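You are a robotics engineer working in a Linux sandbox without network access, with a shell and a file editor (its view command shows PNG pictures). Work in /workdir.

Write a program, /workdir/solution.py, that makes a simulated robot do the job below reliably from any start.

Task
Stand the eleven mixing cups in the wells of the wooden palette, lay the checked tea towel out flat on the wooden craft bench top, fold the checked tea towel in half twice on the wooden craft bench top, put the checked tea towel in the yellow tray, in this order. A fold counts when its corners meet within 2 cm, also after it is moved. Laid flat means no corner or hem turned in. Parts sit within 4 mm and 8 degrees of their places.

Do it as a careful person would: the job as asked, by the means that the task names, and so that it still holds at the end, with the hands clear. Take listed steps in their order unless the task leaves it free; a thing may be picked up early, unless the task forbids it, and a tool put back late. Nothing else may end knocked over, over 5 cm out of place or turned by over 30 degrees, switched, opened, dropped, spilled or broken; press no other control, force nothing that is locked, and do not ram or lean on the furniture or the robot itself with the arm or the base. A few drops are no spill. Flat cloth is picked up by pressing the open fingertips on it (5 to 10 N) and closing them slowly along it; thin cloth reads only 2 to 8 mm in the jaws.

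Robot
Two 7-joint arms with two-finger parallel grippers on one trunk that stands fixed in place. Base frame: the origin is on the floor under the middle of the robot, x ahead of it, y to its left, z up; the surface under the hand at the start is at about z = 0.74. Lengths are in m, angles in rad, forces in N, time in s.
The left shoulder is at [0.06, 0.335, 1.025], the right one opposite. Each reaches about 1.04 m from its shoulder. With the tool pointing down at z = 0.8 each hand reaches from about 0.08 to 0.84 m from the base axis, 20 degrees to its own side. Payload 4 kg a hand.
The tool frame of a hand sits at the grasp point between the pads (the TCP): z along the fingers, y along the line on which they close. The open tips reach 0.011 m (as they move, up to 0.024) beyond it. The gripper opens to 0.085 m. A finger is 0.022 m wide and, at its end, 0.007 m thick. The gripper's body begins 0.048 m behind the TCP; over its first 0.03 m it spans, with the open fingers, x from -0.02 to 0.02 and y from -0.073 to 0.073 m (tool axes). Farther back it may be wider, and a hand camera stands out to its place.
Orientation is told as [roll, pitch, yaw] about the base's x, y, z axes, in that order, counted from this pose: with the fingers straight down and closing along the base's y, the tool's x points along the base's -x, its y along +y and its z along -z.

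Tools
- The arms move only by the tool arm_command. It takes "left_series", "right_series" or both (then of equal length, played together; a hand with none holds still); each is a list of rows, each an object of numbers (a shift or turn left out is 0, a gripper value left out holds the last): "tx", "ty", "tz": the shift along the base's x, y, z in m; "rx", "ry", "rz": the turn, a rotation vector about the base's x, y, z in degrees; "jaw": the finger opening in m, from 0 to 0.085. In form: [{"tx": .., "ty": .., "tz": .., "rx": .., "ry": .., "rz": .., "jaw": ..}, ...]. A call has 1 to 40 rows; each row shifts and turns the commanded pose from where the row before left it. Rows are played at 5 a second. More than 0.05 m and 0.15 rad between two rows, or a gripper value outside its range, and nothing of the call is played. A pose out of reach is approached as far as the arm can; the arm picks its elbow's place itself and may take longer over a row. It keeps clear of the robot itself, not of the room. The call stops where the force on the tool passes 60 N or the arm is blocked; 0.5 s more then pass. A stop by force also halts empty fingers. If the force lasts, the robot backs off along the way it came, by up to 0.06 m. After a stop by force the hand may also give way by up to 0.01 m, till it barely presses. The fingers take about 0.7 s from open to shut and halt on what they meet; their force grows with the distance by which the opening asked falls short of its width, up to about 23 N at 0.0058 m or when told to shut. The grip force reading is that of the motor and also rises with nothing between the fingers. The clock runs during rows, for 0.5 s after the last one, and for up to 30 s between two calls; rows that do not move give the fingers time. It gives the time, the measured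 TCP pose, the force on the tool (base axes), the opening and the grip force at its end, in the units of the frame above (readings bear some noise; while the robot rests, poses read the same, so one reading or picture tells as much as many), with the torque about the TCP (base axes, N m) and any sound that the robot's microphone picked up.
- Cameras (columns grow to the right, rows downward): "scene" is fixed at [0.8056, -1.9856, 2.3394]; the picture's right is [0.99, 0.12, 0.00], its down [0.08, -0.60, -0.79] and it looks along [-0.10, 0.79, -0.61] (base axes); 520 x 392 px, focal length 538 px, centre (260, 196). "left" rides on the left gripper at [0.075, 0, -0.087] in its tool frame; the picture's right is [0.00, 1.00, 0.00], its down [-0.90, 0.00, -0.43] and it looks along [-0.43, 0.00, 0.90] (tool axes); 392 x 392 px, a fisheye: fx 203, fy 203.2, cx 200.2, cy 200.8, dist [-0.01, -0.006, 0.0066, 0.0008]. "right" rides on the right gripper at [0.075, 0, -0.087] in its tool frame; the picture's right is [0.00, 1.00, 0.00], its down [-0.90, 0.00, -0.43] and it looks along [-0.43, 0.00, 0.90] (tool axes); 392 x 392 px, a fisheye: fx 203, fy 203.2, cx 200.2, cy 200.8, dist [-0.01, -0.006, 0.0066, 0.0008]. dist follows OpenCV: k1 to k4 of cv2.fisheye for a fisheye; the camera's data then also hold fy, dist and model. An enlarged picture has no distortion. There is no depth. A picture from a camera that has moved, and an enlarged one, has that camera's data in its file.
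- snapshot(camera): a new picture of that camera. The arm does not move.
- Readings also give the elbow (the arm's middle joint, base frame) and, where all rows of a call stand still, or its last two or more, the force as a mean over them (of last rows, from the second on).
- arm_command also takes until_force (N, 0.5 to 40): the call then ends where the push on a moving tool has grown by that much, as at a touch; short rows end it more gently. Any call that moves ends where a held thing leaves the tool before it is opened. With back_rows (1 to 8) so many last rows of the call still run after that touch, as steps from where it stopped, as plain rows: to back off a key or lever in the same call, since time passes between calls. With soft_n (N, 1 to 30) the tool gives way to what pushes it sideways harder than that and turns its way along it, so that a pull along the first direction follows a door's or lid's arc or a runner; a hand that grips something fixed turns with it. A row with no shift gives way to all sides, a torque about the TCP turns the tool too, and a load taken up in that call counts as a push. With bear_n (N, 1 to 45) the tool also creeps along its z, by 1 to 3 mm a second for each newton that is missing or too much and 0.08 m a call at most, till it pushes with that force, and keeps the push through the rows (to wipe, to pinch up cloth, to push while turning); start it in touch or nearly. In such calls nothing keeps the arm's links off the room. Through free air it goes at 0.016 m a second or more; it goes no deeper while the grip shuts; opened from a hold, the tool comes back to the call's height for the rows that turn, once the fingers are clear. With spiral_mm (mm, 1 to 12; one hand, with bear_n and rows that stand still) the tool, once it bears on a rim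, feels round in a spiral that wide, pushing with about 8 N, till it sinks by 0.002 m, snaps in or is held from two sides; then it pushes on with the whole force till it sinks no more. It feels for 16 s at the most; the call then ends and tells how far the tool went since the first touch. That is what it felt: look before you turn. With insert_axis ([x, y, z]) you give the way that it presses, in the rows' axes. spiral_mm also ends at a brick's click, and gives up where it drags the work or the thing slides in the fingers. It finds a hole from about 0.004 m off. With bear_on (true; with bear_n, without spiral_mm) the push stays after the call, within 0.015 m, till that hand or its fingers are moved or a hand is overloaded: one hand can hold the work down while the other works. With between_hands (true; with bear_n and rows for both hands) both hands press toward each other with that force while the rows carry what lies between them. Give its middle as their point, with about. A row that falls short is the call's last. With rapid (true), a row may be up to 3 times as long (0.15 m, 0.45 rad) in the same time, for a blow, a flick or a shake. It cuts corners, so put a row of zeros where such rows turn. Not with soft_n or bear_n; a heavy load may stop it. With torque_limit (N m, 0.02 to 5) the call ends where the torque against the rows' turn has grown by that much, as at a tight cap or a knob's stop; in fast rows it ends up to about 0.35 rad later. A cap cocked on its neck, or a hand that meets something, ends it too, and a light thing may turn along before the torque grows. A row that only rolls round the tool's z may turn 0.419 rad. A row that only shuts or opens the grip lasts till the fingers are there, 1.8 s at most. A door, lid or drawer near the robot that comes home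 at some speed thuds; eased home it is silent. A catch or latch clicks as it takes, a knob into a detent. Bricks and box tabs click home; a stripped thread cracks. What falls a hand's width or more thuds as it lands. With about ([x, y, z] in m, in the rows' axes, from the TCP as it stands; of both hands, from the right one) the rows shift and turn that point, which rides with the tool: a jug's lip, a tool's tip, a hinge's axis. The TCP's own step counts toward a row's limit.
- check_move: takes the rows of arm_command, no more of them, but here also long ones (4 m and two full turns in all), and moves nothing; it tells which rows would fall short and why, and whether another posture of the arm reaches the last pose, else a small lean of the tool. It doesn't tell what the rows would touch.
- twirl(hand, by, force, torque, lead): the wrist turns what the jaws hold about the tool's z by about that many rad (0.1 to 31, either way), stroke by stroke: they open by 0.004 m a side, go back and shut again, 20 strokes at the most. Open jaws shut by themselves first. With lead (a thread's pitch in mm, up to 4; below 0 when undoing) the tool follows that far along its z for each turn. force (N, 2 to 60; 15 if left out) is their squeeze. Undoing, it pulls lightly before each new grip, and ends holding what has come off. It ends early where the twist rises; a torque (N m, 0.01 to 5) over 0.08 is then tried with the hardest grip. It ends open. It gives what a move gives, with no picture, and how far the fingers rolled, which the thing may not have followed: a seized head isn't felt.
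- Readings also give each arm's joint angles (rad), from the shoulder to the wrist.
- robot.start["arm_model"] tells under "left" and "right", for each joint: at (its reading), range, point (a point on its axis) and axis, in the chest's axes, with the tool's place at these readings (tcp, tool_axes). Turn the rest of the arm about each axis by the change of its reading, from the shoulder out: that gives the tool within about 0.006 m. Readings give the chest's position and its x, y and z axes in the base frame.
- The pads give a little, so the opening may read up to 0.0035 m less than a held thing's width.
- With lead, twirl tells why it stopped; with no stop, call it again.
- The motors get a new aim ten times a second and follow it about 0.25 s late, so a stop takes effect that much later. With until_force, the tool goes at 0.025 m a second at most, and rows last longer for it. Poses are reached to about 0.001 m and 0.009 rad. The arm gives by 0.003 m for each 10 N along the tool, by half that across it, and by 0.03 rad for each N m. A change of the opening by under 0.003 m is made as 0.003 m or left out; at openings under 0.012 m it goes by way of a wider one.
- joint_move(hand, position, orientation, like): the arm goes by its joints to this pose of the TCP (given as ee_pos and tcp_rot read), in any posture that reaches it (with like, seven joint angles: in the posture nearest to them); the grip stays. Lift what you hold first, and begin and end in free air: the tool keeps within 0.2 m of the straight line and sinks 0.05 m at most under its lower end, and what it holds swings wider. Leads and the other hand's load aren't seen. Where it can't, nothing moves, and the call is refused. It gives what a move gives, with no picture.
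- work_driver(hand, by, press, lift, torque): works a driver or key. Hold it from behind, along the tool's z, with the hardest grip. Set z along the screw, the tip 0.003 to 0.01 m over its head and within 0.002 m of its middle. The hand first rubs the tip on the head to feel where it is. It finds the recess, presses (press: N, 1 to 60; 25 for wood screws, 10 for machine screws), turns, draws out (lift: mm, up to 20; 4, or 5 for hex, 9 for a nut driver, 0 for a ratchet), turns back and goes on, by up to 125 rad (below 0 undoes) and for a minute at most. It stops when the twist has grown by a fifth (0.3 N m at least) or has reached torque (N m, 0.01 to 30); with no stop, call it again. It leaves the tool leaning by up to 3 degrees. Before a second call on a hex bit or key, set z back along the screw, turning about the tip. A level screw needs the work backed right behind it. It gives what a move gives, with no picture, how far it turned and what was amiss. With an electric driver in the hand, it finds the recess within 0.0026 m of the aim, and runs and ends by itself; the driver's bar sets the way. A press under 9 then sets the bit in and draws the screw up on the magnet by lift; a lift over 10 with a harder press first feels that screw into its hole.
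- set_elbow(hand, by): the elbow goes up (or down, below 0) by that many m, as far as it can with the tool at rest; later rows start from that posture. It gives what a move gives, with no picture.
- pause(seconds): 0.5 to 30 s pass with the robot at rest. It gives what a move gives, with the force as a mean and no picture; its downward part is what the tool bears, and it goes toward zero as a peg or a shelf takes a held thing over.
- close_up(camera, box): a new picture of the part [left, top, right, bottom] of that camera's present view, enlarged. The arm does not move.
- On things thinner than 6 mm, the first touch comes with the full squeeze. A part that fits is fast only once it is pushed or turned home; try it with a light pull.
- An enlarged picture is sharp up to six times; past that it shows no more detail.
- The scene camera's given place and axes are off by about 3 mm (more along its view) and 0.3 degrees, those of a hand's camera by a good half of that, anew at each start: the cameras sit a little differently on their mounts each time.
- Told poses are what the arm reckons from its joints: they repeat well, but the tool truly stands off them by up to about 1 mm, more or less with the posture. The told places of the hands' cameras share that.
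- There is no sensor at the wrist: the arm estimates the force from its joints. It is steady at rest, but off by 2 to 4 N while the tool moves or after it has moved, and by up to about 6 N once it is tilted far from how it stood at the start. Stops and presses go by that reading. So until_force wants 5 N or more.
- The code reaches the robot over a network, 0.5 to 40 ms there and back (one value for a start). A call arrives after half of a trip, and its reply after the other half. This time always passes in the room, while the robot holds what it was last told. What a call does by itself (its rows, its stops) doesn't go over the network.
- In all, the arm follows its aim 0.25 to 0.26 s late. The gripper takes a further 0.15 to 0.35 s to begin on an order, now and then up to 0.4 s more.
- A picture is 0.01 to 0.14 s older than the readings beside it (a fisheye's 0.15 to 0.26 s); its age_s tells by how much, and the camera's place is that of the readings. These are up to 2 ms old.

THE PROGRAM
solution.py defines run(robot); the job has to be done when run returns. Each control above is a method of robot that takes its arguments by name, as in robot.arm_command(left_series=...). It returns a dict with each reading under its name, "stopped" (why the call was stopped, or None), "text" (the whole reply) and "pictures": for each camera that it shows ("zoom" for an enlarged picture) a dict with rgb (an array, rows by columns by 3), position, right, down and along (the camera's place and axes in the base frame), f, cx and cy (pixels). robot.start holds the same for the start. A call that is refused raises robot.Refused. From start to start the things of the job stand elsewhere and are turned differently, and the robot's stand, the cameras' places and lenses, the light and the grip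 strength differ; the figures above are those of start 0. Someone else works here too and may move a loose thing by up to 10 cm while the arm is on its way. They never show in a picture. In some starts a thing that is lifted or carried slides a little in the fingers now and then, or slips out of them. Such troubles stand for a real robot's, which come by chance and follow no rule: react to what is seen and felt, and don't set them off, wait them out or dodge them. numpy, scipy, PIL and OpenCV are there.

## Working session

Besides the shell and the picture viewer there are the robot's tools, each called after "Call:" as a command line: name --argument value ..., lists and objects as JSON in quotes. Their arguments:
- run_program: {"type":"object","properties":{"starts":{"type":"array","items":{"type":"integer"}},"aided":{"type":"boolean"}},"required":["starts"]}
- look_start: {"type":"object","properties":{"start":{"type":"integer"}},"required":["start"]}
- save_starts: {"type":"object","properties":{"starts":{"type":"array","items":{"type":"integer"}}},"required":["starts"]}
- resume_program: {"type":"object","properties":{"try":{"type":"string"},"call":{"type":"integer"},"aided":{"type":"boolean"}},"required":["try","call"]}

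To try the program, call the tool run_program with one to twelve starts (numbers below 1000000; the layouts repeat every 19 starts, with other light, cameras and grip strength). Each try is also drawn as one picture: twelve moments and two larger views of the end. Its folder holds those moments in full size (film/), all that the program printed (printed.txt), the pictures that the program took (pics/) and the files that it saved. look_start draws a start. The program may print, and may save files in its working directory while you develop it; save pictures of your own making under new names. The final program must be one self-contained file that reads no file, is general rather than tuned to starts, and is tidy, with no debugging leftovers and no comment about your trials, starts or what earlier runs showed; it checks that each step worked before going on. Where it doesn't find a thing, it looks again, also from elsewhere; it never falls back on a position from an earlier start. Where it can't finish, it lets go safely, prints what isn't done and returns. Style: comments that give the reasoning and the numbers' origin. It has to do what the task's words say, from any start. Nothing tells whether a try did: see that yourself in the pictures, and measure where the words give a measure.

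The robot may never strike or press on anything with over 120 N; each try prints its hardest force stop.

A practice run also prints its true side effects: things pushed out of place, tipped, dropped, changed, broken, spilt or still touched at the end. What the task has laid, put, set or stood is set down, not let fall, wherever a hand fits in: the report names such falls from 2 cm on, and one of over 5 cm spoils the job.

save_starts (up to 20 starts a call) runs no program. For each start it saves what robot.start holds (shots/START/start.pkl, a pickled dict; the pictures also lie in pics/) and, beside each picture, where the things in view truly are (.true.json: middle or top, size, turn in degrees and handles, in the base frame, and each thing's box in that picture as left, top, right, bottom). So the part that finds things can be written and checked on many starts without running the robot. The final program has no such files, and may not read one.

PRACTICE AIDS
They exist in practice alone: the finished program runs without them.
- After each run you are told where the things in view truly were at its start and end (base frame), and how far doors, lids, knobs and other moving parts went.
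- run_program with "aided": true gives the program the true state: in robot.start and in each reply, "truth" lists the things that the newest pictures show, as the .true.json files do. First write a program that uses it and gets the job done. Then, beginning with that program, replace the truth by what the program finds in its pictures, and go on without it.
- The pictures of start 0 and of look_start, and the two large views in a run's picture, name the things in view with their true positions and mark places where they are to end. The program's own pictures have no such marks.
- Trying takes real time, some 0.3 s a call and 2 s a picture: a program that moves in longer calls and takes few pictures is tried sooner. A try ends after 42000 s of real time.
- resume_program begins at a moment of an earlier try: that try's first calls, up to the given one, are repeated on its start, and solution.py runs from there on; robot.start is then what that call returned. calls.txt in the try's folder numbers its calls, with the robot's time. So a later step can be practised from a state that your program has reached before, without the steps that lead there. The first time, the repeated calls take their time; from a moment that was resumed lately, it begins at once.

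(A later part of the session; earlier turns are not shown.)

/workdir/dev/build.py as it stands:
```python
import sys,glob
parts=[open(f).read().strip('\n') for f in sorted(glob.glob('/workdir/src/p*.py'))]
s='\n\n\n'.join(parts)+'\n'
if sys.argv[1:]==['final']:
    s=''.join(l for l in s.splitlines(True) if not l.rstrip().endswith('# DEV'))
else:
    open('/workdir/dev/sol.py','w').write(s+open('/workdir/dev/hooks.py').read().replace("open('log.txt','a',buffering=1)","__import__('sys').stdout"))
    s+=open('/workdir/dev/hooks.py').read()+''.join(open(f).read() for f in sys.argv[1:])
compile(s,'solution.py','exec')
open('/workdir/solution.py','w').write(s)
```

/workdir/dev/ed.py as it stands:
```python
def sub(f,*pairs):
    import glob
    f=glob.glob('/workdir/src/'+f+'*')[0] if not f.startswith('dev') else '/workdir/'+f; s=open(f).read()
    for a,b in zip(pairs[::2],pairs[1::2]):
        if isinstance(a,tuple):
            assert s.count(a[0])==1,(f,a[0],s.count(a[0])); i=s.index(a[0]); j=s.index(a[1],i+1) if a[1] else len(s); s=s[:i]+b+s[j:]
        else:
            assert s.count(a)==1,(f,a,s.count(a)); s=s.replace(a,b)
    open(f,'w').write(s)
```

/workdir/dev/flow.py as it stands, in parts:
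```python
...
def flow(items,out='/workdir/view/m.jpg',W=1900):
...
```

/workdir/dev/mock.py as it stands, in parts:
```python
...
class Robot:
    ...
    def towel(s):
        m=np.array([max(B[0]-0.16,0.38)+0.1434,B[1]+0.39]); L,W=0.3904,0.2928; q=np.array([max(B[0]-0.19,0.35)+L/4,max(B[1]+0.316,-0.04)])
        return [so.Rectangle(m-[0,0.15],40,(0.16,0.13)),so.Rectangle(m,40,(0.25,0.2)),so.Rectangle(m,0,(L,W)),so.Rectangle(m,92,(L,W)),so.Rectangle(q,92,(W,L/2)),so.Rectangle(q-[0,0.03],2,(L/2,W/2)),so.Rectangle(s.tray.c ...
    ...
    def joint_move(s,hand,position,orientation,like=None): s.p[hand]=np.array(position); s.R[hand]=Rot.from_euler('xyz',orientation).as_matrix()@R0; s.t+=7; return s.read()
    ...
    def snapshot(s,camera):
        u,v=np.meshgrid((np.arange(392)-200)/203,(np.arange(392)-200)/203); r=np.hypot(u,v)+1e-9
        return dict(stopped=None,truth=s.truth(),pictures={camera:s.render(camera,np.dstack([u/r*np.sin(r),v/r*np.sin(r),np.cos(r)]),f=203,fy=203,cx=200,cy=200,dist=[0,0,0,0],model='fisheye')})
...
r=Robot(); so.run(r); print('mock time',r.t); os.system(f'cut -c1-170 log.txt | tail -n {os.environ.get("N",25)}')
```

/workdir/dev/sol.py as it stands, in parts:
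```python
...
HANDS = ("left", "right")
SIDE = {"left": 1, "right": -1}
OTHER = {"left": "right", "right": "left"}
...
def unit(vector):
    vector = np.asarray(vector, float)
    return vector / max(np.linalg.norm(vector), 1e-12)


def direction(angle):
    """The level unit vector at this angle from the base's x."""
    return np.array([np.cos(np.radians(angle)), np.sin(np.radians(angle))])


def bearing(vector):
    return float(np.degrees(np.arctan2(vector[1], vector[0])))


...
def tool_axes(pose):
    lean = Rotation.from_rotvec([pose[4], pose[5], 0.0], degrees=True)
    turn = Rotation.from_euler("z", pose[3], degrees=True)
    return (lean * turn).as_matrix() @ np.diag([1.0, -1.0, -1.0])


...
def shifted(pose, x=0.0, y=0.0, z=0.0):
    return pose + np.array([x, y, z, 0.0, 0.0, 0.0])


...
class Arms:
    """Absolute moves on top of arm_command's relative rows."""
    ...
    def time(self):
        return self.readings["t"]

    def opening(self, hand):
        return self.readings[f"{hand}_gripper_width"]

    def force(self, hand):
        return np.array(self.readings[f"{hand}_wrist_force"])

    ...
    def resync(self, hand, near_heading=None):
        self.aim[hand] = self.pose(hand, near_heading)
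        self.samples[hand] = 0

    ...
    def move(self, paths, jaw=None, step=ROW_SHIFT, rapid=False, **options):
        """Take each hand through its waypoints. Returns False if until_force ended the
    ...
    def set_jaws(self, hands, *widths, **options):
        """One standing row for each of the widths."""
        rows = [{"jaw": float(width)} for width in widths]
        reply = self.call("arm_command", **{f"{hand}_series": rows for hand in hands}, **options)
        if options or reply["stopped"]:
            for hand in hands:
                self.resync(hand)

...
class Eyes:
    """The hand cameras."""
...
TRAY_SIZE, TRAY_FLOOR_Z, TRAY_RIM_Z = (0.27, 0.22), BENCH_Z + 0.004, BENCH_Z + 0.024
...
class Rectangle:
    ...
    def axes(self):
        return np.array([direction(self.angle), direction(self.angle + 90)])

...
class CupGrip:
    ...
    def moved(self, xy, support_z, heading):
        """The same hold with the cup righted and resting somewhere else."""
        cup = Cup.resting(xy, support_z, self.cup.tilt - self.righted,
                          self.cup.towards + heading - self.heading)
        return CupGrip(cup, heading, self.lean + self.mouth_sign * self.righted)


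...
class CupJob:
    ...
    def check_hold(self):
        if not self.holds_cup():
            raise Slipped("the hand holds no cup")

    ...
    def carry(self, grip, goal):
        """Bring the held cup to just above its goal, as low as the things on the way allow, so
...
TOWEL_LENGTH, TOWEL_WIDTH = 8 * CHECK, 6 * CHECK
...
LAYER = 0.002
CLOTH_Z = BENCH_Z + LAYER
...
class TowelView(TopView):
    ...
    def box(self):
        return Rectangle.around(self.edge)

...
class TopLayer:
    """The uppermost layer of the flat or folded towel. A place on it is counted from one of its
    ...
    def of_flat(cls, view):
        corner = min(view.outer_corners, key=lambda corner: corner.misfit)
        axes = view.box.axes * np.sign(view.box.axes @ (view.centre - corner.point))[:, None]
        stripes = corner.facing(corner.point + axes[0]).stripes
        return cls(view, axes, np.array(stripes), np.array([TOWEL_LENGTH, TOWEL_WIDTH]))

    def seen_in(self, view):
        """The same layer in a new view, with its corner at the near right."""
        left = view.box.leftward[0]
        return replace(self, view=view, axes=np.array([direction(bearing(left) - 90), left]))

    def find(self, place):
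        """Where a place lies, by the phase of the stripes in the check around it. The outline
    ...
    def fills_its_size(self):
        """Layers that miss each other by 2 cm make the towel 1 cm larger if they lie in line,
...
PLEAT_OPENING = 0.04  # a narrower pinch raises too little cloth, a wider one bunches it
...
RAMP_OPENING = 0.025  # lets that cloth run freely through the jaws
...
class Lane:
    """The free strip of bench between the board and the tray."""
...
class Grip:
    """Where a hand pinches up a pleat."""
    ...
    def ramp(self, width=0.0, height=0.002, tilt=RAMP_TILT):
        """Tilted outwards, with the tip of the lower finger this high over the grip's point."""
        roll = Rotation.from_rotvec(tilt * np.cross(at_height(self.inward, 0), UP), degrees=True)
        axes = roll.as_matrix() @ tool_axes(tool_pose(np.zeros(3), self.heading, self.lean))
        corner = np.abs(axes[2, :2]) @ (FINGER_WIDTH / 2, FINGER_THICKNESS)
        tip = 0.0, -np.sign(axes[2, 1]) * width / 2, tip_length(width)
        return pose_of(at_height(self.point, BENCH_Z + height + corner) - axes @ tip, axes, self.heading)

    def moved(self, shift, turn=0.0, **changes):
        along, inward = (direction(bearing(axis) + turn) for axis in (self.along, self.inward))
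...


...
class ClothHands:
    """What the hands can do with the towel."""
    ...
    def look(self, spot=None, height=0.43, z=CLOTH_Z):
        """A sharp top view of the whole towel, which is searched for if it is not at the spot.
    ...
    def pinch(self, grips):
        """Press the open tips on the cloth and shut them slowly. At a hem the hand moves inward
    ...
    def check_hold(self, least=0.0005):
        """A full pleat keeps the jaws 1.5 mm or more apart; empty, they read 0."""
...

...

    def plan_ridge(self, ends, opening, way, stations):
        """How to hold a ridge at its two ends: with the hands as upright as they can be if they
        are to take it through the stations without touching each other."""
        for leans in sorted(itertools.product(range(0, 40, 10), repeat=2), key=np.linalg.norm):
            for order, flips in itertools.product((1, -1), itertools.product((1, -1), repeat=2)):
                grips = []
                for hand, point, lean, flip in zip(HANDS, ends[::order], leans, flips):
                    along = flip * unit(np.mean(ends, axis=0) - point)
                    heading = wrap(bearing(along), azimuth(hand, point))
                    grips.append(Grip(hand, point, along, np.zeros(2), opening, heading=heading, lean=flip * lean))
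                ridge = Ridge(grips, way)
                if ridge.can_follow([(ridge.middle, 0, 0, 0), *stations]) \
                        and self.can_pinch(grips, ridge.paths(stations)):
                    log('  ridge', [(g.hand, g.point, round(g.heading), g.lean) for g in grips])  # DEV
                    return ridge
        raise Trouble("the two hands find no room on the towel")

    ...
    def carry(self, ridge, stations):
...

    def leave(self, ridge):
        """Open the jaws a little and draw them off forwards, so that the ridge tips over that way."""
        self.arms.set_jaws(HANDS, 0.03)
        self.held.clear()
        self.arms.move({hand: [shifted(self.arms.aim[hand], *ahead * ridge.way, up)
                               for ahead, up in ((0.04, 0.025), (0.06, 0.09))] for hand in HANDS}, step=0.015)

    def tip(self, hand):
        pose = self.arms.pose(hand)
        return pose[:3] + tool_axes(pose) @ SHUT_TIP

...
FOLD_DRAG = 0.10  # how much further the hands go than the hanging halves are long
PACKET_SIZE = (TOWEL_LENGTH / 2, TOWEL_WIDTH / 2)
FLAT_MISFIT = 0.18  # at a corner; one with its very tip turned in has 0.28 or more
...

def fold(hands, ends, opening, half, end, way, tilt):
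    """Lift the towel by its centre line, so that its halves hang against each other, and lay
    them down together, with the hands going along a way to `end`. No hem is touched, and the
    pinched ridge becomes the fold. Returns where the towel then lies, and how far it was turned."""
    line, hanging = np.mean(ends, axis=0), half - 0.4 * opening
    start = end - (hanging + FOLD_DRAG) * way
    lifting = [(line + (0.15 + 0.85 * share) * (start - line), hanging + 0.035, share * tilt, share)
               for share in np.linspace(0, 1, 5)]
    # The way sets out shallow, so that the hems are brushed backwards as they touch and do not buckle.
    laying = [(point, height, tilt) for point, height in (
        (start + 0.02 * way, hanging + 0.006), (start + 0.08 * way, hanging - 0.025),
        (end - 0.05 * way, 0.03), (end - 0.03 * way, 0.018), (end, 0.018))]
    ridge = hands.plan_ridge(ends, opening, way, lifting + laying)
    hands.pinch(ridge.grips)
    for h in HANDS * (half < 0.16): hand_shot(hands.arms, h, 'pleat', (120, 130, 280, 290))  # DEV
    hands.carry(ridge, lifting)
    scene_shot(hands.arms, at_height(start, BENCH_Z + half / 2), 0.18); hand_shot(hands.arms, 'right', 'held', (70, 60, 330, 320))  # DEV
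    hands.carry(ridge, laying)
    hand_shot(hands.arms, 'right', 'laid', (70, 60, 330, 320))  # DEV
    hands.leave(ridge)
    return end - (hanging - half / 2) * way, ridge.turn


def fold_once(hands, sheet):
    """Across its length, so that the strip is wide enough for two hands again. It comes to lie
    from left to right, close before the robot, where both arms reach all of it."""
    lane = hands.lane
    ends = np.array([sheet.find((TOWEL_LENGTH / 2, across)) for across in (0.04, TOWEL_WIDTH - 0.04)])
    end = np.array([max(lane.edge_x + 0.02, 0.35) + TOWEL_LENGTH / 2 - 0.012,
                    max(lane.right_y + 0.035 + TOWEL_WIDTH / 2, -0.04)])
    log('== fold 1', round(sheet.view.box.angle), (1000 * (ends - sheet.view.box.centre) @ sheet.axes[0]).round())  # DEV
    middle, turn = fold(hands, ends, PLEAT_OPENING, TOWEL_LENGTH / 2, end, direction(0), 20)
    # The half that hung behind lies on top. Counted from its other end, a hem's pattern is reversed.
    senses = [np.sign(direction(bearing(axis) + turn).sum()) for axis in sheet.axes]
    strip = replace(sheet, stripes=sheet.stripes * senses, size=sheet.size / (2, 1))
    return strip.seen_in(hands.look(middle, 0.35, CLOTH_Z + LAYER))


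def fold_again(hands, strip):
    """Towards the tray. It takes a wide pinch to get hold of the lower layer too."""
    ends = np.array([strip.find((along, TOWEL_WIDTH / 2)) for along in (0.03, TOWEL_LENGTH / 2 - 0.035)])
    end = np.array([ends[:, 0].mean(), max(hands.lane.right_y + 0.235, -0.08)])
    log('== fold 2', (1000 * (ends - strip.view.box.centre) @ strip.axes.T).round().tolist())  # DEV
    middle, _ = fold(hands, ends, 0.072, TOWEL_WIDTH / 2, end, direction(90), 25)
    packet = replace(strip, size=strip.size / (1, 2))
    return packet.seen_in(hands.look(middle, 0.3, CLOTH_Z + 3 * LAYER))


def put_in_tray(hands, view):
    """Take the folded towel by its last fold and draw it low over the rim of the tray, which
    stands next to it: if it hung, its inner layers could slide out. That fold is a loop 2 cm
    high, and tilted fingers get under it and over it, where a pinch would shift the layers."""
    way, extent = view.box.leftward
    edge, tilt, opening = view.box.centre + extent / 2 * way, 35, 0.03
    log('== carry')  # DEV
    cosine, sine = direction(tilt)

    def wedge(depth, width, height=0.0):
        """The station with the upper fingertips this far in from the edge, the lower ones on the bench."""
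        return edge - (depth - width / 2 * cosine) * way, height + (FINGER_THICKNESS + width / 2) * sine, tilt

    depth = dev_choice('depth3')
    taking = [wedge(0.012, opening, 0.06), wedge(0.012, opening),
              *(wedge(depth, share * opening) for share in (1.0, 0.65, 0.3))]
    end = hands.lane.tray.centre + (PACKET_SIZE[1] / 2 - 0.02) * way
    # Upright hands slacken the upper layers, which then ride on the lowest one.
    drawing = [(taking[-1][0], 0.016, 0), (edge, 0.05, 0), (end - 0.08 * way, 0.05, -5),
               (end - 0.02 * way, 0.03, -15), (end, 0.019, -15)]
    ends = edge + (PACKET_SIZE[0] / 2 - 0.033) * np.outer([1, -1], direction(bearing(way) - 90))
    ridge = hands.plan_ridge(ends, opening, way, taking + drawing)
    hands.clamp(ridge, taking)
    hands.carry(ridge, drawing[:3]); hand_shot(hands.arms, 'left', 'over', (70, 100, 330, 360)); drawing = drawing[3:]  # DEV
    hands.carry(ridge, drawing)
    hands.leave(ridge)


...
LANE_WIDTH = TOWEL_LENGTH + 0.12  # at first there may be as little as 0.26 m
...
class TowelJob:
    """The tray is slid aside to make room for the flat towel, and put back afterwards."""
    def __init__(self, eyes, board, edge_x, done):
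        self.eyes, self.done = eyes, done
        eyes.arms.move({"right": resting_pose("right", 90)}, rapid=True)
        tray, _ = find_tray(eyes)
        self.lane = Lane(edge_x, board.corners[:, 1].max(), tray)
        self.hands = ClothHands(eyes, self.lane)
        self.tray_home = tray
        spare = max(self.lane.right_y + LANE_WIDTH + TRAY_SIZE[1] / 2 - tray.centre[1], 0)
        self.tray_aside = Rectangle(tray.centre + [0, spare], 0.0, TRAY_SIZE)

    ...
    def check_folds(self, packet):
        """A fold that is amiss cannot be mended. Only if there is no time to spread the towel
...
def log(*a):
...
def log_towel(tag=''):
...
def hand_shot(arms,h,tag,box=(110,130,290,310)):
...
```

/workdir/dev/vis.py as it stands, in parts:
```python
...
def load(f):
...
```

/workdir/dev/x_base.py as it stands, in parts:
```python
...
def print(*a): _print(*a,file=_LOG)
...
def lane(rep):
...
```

```bash
cd /workdir && python3 - <<'E'
import sys; sys.path.insert(0,'dev')
from ed import sub
sub('p7',
('''    def plan_ridge(self, ends''','''                grips = []'''),
'''    def plan_ridge(self, ends, opening, way, stations, left_flip):
        """How to hold a ridge at its two ends: with the hands as upright as they can be if they
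        are to take it through the stations without touching each other. A hand's flip is 1 with
        its camera towards the other hand, else -1."""
        for leans in sorted(itertools.product(range(0, 40, 10), repeat=2), key=np.linalg.norm):
            for order, *flips in itertools.product((1, -1), [left_flip], (1, -1)):
''',
('''    def leave(self, ridge):''','''    def tip(self'''),
'''    def leave(self, hands, way):
        """Open the jaws a little and draw them off along a way, so that what they held tips over that way."""
        self.arms.set_jaws(hands, 0.03)
        for hand in hands:
            del self.held[hand]
        self.arms.move({hand: [shifted(self.arms.aim[hand], *ahead * way, up)
                               for ahead, up in ((0.04, 0.025), (0.06, 0.09))] for hand in hands}, step=0.015)

    def shut_on(self, grip):
        """On the edge that lies on the lower finger, which stays where it is."""
        for width in (RAMP_OPENING / 2, 0.0):
            self.arms.move({grip.hand: grip.ramp(width)}, jaw=width)
        self.arms.set_jaws([grip.hand], 0)
        self.held[grip.hand] = grip
        log('shut', grip.hand, self.arms.opening(grip.hand), self.arms.force(grip.hand)); hand_shot(self.arms, grip.hand, 'shut', (80, 110, 320, 310)); log_towel()  # DEV
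        self.check_hold(0.0013)

    def round_corner(self, first, last):
        """Go from a grip on one edge to a grip on the next, with the lower finger under the cloth."""
        self.arms.move({first.hand: first.ramp(RAMP_OPENING, tilt=25)}, jaw=RAMP_OPENING, step=0.005)
        hand_shot(self.arms, first.hand, 'open', (80, 110, 320, 310))  # DEV
        self.arms.move({first.hand: [
            first.moved(share * (last.point - first.point), share * (last.heading - first.heading),
                        lean=last.lean).ramp(RAMP_OPENING) for share in (0.25, 0.5, 0.75, 1.0)]})
        hand_shot(self.arms, first.hand, 'round', (80, 110, 320, 310))  # DEV
        self.shut_on(last)

    def run_along(self, grip):
        """Take an edge that lies flat by its faces. The other hand, which holds that edge, raises
        it; this one puts a finger under it close by, and runs along under it to the grip."""
        arms, hand, holder = self.arms, grip.hand, self.held[OTHER[grip.hand]]
        way = unit(grip.point - holder.point)
        beside = grip.moved(holder.point + 0.055 * way - grip.point, lean=-25)
        under = beside.ramp(0.06)
        raised = holder.moved(0.02 * holder.inward, lean=-15).ramp(height=0.035)
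        arms.move({holder.hand: raised})
        arms.move({hand: shifted(under, *-0.07 * tool_axes(under)[:, 2])}, jaw=0.06, rapid=True)
        hand_shot(arms, hand, 'before', (60, 90, 340, 330))  # DEV
        arms.move({hand: under}, step=0.015)
        hand_shot(arms, hand, 'under', (60, 90, 340, 330))  # DEV
        arms.move({holder.hand: holder.ramp(), hand: beside.moved(0.02 * way).ramp(RAMP_OPENING)},
                  jaw={hand: RAMP_OPENING}, step=0.008)
        hand_shot(arms, hand, 'down', (60, 90, 340, 330))  # DEV
        arms.move({hand: grip.ramp(RAMP_OPENING)}, step=0.008)
        hand_shot(arms, hand, 'run', (80, 110, 320, 310))  # DEV
        self.shut_on(grip)

''')
sub('p8',
('''def fold(hands, ends''','''def put_in_tray'''),
'''def fold_once(hands, sheet):
    """Lift the towel by the centre line across its length, so that the halves hang against each
    other, and lay them down together: no hem is touched, and the pinched ridge becomes the fold.
    The strip comes to lie from left to right, straight before the robot, where both arms reach
    all of it. The left hand keeps hold of it, at the left end of the fold."""
    inset, tilt, way = 0.04, 20, direction(0)
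    ends = np.array([sheet.find((TOWEL_LENGTH / 2, across)) for across in (inset, TOWEL_WIDTH - inset)])
    line, hanging = ends.mean(axis=0), TOWEL_LENGTH / 2 - PLEAT_HEIGHT
    end = np.array([max(hands.lane.edge_x + 0.025, 0.37) + hanging, 0.0])
    start = end - (hanging + FOLD_DRAG) * way
    log('== fold 1', round(sheet.view.box.angle), (1000 * (ends - sheet.view.box.centre) @ sheet.axes[0]).round())  # DEV
    lifting = [(line + (0.15 + 0.85 * share) * (start - line), hanging + 0.035, share * tilt, share)
               for share in np.linspace(0, 1, 5)]
    # The way sets out shallow, so that the hems are brushed backwards as they touch and do not buckle.
    laying = [(point, height, tilt) for point, height in (
        (start + 0.02 * way, hanging + 0.006), (start + 0.08 * way, hanging - 0.025),
        (end - 0.05 * way, 0.03), (end - 0.025 * way, 0.012), (end, 0.006))]
    ridge = hands.plan_ridge(ends, PLEAT_OPENING, way, lifting + laying, 1)
    hands.pinch(ridge.grips)
    hands.carry(ridge, lifting)
    hands.carry(ridge, laying)
    hands.leave(["right"], way)
    on_ridge = Grip("left", hands.tip("left")[:2], direction(-90), -way, 0.0, heading=-90, lean=ridge.grips[0].lean)
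    hands.round_corner(on_ridge, on_ridge.moved([PLEAT_HEIGHT - MARGIN, inset - MARGIN], 90, lean=0))
    # The half that hung behind lies on top. Counted from its other end, a hem's pattern is reversed.
    senses = [np.sign(direction(bearing(axis) + ridge.turn).sum()) for axis in sheet.axes]
    strip = replace(sheet, stripes=sheet.stripes * senses, size=sheet.size / (2, 1))
    return strip.seen_in(hands.look(end - (hanging - TOWEL_LENGTH / 4) * way, 0.35, CLOTH_Z + LAYER))


def fold_again(hands, strip):
    """Carry the strip's left end over on to its right end, so that the fold faces the tray. Both
    hands hold that end by its faces: a pinch would shift one layer against the other."""
    view, (away, left) = strip.view, strip.axes
    u, v = strip.axes @ view.edge.T
    far = hands.held["left"]
    places = far.point @ away, np.percentile(u, 10) + MARGIN + 0.003
    # Where the layers differ a little, their outermost hems are to meet.
    hems = [np.percentile(v[np.abs(u - place) < 0.012], [25, 75]) for place in places]
    near = Grip("right", (places[1], hems[1][1] - MARGIN) @ strip.axes, -away, -left, 0.0,
                heading=bearing(away) + 180, lean=-10)
    goals = [(place, right + MARGIN) @ strip.axes for place, (right, _) in zip(places, hems)]
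    log('== fold 2', far.point, near.point, goals, hems)  # DEV
    hands.run_along(near)
    # On a triangular path the lifted half hangs slack, and does not pull at the other.
    stations = ((0.1, 0.035, 30), (0.5, TOWEL_WIDTH / 2 - MARGIN + 0.008, 5), (0.9, 0.035, -8), (1.0, 0.008, -8))
    paths = {grip.hand: [grip.moved(share * (goal - grip.point)).ramp(0.0, height, tilt)
                         for share, height, tilt in stations] for grip, goal in zip((far, near), goals)}
    hands.arms.move({h: p[:2] for h, p in paths.items()}); hand_shot(hands.arms, 'right', 'top', (20, 40, 380, 330)); log_towel('top'); paths = {h: p[2:] for h, p in paths.items()}  # DEV
    hands.arms.move(paths, step=0.02)
    for h in HANDS: hand_shot(hands.arms, h, 'over', (40, 80, 360, 310))  # DEV
    log_towel('over')  # DEV
    hands.check_hold()
    hands.leave(HANDS, -left)
    packet = replace(strip, stripes=-strip.stripes, size=strip.size / (1, 2))
    return packet.seen_in(hands.look(view.centre - TOWEL_WIDTH / 4 * left, 0.3, CLOTH_Z + 3 * LAYER))


''',
'''taking + drawing)
''','''taking + drawing, -1)
''',
'''    hands.carry(ridge, drawing)
    hands.leave(ridge)''','''    hands.carry(ridge, drawing)
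    hands.leave(HANDS, way)''',
'''PACKET_SIZE = (''','''PLEAT_HEIGHT = 0.4 * PLEAT_OPENING
MARGIN = 0.025  # how far the fingers reach over an edge that they hold by its faces
PACKET_SIZE = (''')
sub('p9','''        spare = max(self.lane.right_y + LANE_WIDTH + TRAY_SIZE[1] / 2 - tray.centre[1], 0)
''','''        left_y = max(self.lane.right_y + LANE_WIDTH, TOWEL_WIDTH / 2 + 0.04)
        spare = max(left_y + TRAY_SIZE[1] / 2 - tray.centre[1], 0)
''')
E
grep -n "green board" runs/036_start654/log.txt | tail -1; python3 - <<'E'
import pickle,glob
f=sorted(glob.glob('/workdir/runs/036_start654/d*towel.pkl'))[0]; print(pickle.load(open(f,'rb'))['edge_x'])
E
sed -n 316,328p runs/036_start654/calls.txt | cut -c1-150
```

```text
109:[191 237s 763r] green board Rectangle(centre=array([ 0.5617, -0.4785]), angle=0.0, size=(0.3435, 0.264))
0.34939442587729774
316 406.5 s arm_command
317 407.4 s arm_command
318 409.3 s arm_command
319 410.5 s pause
320 410.5 s snapshot
321 410.7 s close_up
322 410.8 s close_up
323 410.8 s close_up
324 410.8 s close_up
325 411.7 s check_move
326 411.8 s check_move
327 415.0 s arm_command
328 416.3 s arm_command
```

```bash
cd /workdir && cat > dev/y10.py <<'E'
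# resume experiments on 036_start654 call 324 (flat towel; edge 0.35, wall near)
def setup(robot):
    global _T0
    _T0=_time.time()
    eyes=Eyes(Arms(robot)); arms=eyes.arms
    eyes.cast={'right':np.array([0.0526,0.0479]),'left':np.array([0.075,0.0863])}
    for h in HANDS: arms.resync(h,-45*SIDE[h]); eyes.snapshot(h)
    job=TowelJob.__new__(TowelJob); job.eyes=eyes; job.done=set()
    job.lane=Lane(0.3494,-0.3435,Rectangle(np.array([0.6143,0.2807]),0,TRAY_SIZE)); job.hands=ClothHands(eyes,job.lane)
    job.tray_home=Rectangle(np.array([0.6142,0.081]),-29.4,TRAY_SIZE); job.tray_aside=job.lane.tray
    DEV['arms']=arms
    return job
def run(robot):
    import traceback
    try: experiment(setup(robot))
    except Exception: log('CRASH',traceback.format_exc()[-700:])
def experiment(job):
    strip=fold_once(job.hands,TopLayer.of_flat(job.hands.look())); log(strip.fills_its_size(),strip.stripes,job.hands.held)
    packet=fold_again(job.hands,strip); job.check_folds(packet)
E
cat > dev/l654.sh <<'E'
cd /workdir; d=$(ls -d runs/*_start654 | tail -1); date; grep -v "\] look\| tips " $d/log.txt | sed 's/array//g' | cut -c1-230; python3 dev/flow.py ${1:-0.6} $d/v*.jpg
E
python3 dev/build.py dev/y10.py; sed -n 1,200p dev/mock.py
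```

```text
# smoke test: python3 dev/mock.py START [flat|heap]  (runs /workdir/solution.py on a crude kinematic mock)
import sys,os,pickle,numpy as np,cv2,shutil
from scipy.spatial.transform import Rotation as Rot
sys.path[:0]=['/workdir','/workdir/dev']; import kin,json
S=int(sys.argv[1]); MODE=sys.argv[2] if len(sys.argv)>2 else 'heap'
d=f'/tmp/mock_start{S}'; shutil.rmtree(d,ignore_errors=True); os.makedirs(d); os.chdir(d)
import solution as so
T=kin.layout(S%19); B=np.array(T['cup board']['centre'][:2]); R0=np.diag([-1.,1,-1])
class Robot:
    class Refused(Exception): pass
    def __init__(s):
        s.start=pickle.load(open(f'/workdir/shots/{S%19}/start.pkl','rb')); s.t=0; s.lays=0
        s.p={h:np.array(s.start[h+'_ee_pos']) for h in so.HANDS}; s.R={h:R0.copy() for h in so.HANDS}; s.w={h:0.085 for h in so.HANDS}; s.held={h:None for h in so.HANDS}
        s.tray=so.Rectangle(np.array(T['towel tray']['top'][:2]),T['towel tray']['yaw']+90,(0.27,0.22))
        s.cups=[dict(t,centre=np.array(t['centre'])) for t in json.load(open(f'/workdir/shots/{S%19}/pics/000_scene.true.json'))['things'] if 'mixing' in t['name']]
        s.stage=0
    def towel(s):
        m=np.array([max(B[0]-0.16,0.38)+0.1434,B[1]+0.39]); L,W=0.3904,0.2928; q=np.array([max(B[0]-0.19,0.35)+L/4,max(B[1]+0.316,-0.04)])
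        return [so.Rectangle(m-[0,0.15],40,(0.16,0.13)),so.Rectangle(m,40,(0.25,0.2)),so.Rectangle(m,0,(L,W)),so.Rectangle(m,92,(L,W)),so.Rectangle(q,92,(W,L/2)),so.Rectangle(q-[0,0.03],2,(L/2,W/2)),so.Rectangle(s.tray.centre,s.tray.angle,(L/2,W/2))][min(s.stage,6)]
    def truth(s): return [dict(c,centre=c['centre'].tolist()) for c in s.cups]+[dict(name='wooden palette',centre=[B[0]+0.09,B[1],0.758],yaw=-90),dict(name='tea towel',own_corners=so.at_height(s.towel().corners,0.741).round(3).tolist(),lies_open=1,top_z=0.74)]
    def read(s):
        r=dict(t=s.t,stopped=None,text='',pictures={})
        for h in so.HANDS: r.update({h+'_ee_pos':s.p[h].tolist(),h+'_tcp_rot':Rot.from_matrix(s.R[h]@R0.T).as_euler('xyz').tolist(),h+'_gripper_width':s.w[h],h+'_wrist_force':[0,0,0],h+'_joint angles':[0]*7,h+'_elbow':(so.SHOULDER[h]+so.elbow_offset(s.p[h]-0.31*s.R[h][:,2]-so.SHOULDER[h])).tolist()})
        return r
    def pause(s,seconds): assert 0.5<=seconds<=30; s.t+=seconds; return s.read()
    def check_move(s,**k): json.dumps(k); return dict(stopped=None)
    def joint_move(s,hand,position,orientation,like=None): s.p[hand]=np.array(position); s.R[hand]=Rot.from_euler('xyz',orientation).as_matrix()@R0; s.t+=7; return s.read()
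    def arm_command(s,**k):
        json.dumps(k); m=3 if k.get('rapid') else 1; n={len(v) for q,v in k.items() if 'series' in q}; assert len(n)==1 and 1<=max(n)<=40; s.t+=0.5+0.2*max(n); rel=False
        for h in so.HANDS:
            for r in k.get(h+'_series',[]):
                dp=np.array([r.get(q,0) for q in('tx','ty','tz')]); dr=np.radians([r.get(q,0) for q in('rx','ry','rz')])
                assert np.linalg.norm(dp)<=0.05*m and np.linalg.norm(dr)<=0.15*m,r
                s.p[h]=s.p[h]+dp; s.R[h]=Rot.from_rotvec(dr).as_matrix()@s.R[h]; g=s.p[h]+s.R[h][:,2]*0.016
                if s.held[h]=='tray': s.tray.angle+=np.degrees(dr[2]); s.tray.centre=g[:2]+0.108*s.tray.leftward[0]
                elif isinstance(s.held[h],dict): s.held[h]['centre']=g-[0,0,0.005]
                if 'jaw' in r:
                    assert 0<=r['jaw']<=0.085
                    c=min(s.cups,key=lambda c:np.linalg.norm(c['centre']-g))
                    if s.held[h] is None:
                        s.w[h]=r['jaw']
                        if r['jaw']<0.033 and np.linalg.norm(c['centre']-g)<0.012: s.held[h]=c; s.w[h]=0.033
                        elif r['jaw']<0.002 and g[2]<0.77: s.held[h]='tray' if abs(s.tray.outside(g))<0.01 else 'cloth'; s.w[h]=0.003
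                    elif r['jaw']>s.w[h]:
                        if isinstance(s.held[h],dict): s.held[h]['tilt']=0
                        s.stage=max(s.stage,3*(MODE=='flat' and s.held[h]=='tray')); rel|=s.held[h]=='cloth'; s.held[h]=None; s.w[h]=r['jaw']
        s.stage+=rel
        return s.read()
    def render(s,h,xy,**cam):
        A=s.R[h]@np.array([[0,1,0],[-0.903,0,-0.43],[-0.43,0,0.903]]).T; e=s.p[h]+s.R[h]@[0.075,0,-0.087]; D=xy@A.T
        at=lambda z: e[:2]+D[...,:2]*((z-e[2])/np.minimum(D[...,2],-1e-6))[...,None]
        im=np.zeros(D.shape)+[60,58,62]; P=at(0.74); im[(P[...,0]>B[0]-0.21)&(P[...,1]<B[1]+1.02)]=[190,170,140]
        im[so.Rectangle(B,0,(0.35,0.27)).outside(at(0.751))<0]=[70,92,84]; im[s.tray.outside(at(0.764))<0]=[200,160,30]
        tw=s.towel(); P=at(0.742); U=(P-tw.corners[0])@tw.axes.T; m=tw.outside(P)<0; im[m]=np.array([[185,180,170],[175,144,136],[140,60,57]])[((U%0.0488)<0.0145).sum(-1)][m]
        pal=so.Rectangle(B+[0.09,0],90,(0.21,0.148)); P=at(0.765); im[pal.outside(P)<0]=[205,170,130]
        for w in so.well_centres(pal): im[np.linalg.norm(P-w,axis=-1)<0.017]=[150,120,88]
        for c in s.cups:
            for hh in np.linspace(0,0.026,9): im[np.linalg.norm(at(c['centre'][2]-0.013+hh)-c['centre'][:2],axis=-1)<0.015+hh/13]=[120,125,118]
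            if c['centre'][2]+0.03<e[2]: r=np.linalg.norm(at(c['centre'][2]+0.013)-c['centre'][:2],axis=-1); im[r<0.017]=[205,200,192]; im[r<0.0147]=[140,136,130]
        im=cv2.GaussianBlur(im,(0,0),0.7)+np.random.normal(0,1,im.shape)
        return dict(cam,rgb=np.uint8(im),position=e,right=A[:,0],down=A[:,1],along=A[:,2])
    def snapshot(s,camera):
        u,v=np.meshgrid((np.arange(392)-200)/203,(np.arange(392)-200)/203); r=np.hypot(u,v)+1e-9
        return dict(stopped=None,truth=s.truth(),pictures={camera:s.render(camera,np.dstack([u/r*np.sin(r),v/r*np.sin(r),np.cos(r)]),f=203,fy=203,cx=200,cy=200,dist=[0,0,0,0],model='fisheye')})
    def close_up(s,camera,box):
        camera=camera.replace('scene','left'); json.dumps(box); q=(np.array([[box[i],box[j]] for i in(0,2) for j in(1,3)])-200)/203; r=np.linalg.norm(q,axis=1)[:,None]; q=q/r*np.tan(np.minimum(r,1.2))
        f=392/np.ptp(q,axis=0).max(); cx,cy=196-f*(q.max(0)+q.min(0))/2; u,v=np.meshgrid((np.arange(392)-cx)/f,(np.arange(392)-cy)/f)
        return dict(stopped=None,truth=s.truth(),pictures={'zoom':s.render(camera,np.dstack([u,v,u*0+1]),f=f,cx=cx,cy=cy)})
r=Robot(); so.run(r); print('mock time',r.t); os.system(f'cut -c1-170 log.txt | tail -n {os.environ.get("N",25)}')
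```

```bash
cd /workdir && python3 - <<'E'
import sys; sys.path.insert(0,'dev')
from ed import sub
sub('dev/mock.py','q=np.array([max(B[0]-0.19,0.35)+L/4,max(B[1]+0.316,-0.04)])','q=np.array([0.372+L/4,0])','so.Rectangle(q-[0,0.03],2','so.Rectangle(q-[0,0.073],2',
"so.Rectangle(q,92,(W,L/2)),","so.Rectangle(q,92,(W,L/2)),so.Rectangle(q,92,(W,L/2)),","[min(s.stage,6)]","[min(s.stage,7)]",
'r=Robot(); so.run(r)',"r=Robot()\nif MODE=='exp':\n    r.stage=3\n    for h in so.HANDS: r.joint_move(h,[0.42,0.335*so.SIDE[h],1.08],[0,0,np.pi])\nso.run(r)")
E
N=40 python3 dev/mock.py 654 exp
```

```text
[2 0s 2r]   elbow right [ 0.041   0.1262 -0.0312]
[2 0s 2r] CRASH trip.stripes,job.hands.held)
                                               ~~~~~~~~~~~~~~^^
  File "/workdir/solution.py", line 1529, in look
    self.arms.move(poses, jaw=JAW_MAX, rapid=True)
    ~~~~~~~~~~~~~~^^^^^^^^^^^^^^^^^^^^^^^^^^^^^^^^
  File "/workdir/solution.py", line 263, in move
    self.raise_elbow(hand)
    ~~~~~~~~~~~~~~~~^^^^^^
  File "/workdir/solution.py", line 294, in raise_elbow
    self.call("set_elbow", hand=hand, by=0.1)
    ~~~~~~~~~^^^^^^^^^^^^^^^^^^^^^^^^^^^^^^^^
  File "/workdir/solution.py", line 204, in call
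    reply = getattr(self.robot, control)(**arguments)
            ~~~~~~~^^^^^^^^^^^^^^^^^^^^^
AttributeError: 'Robot' object has no attribute 'set_elbow'

mock time 14
```

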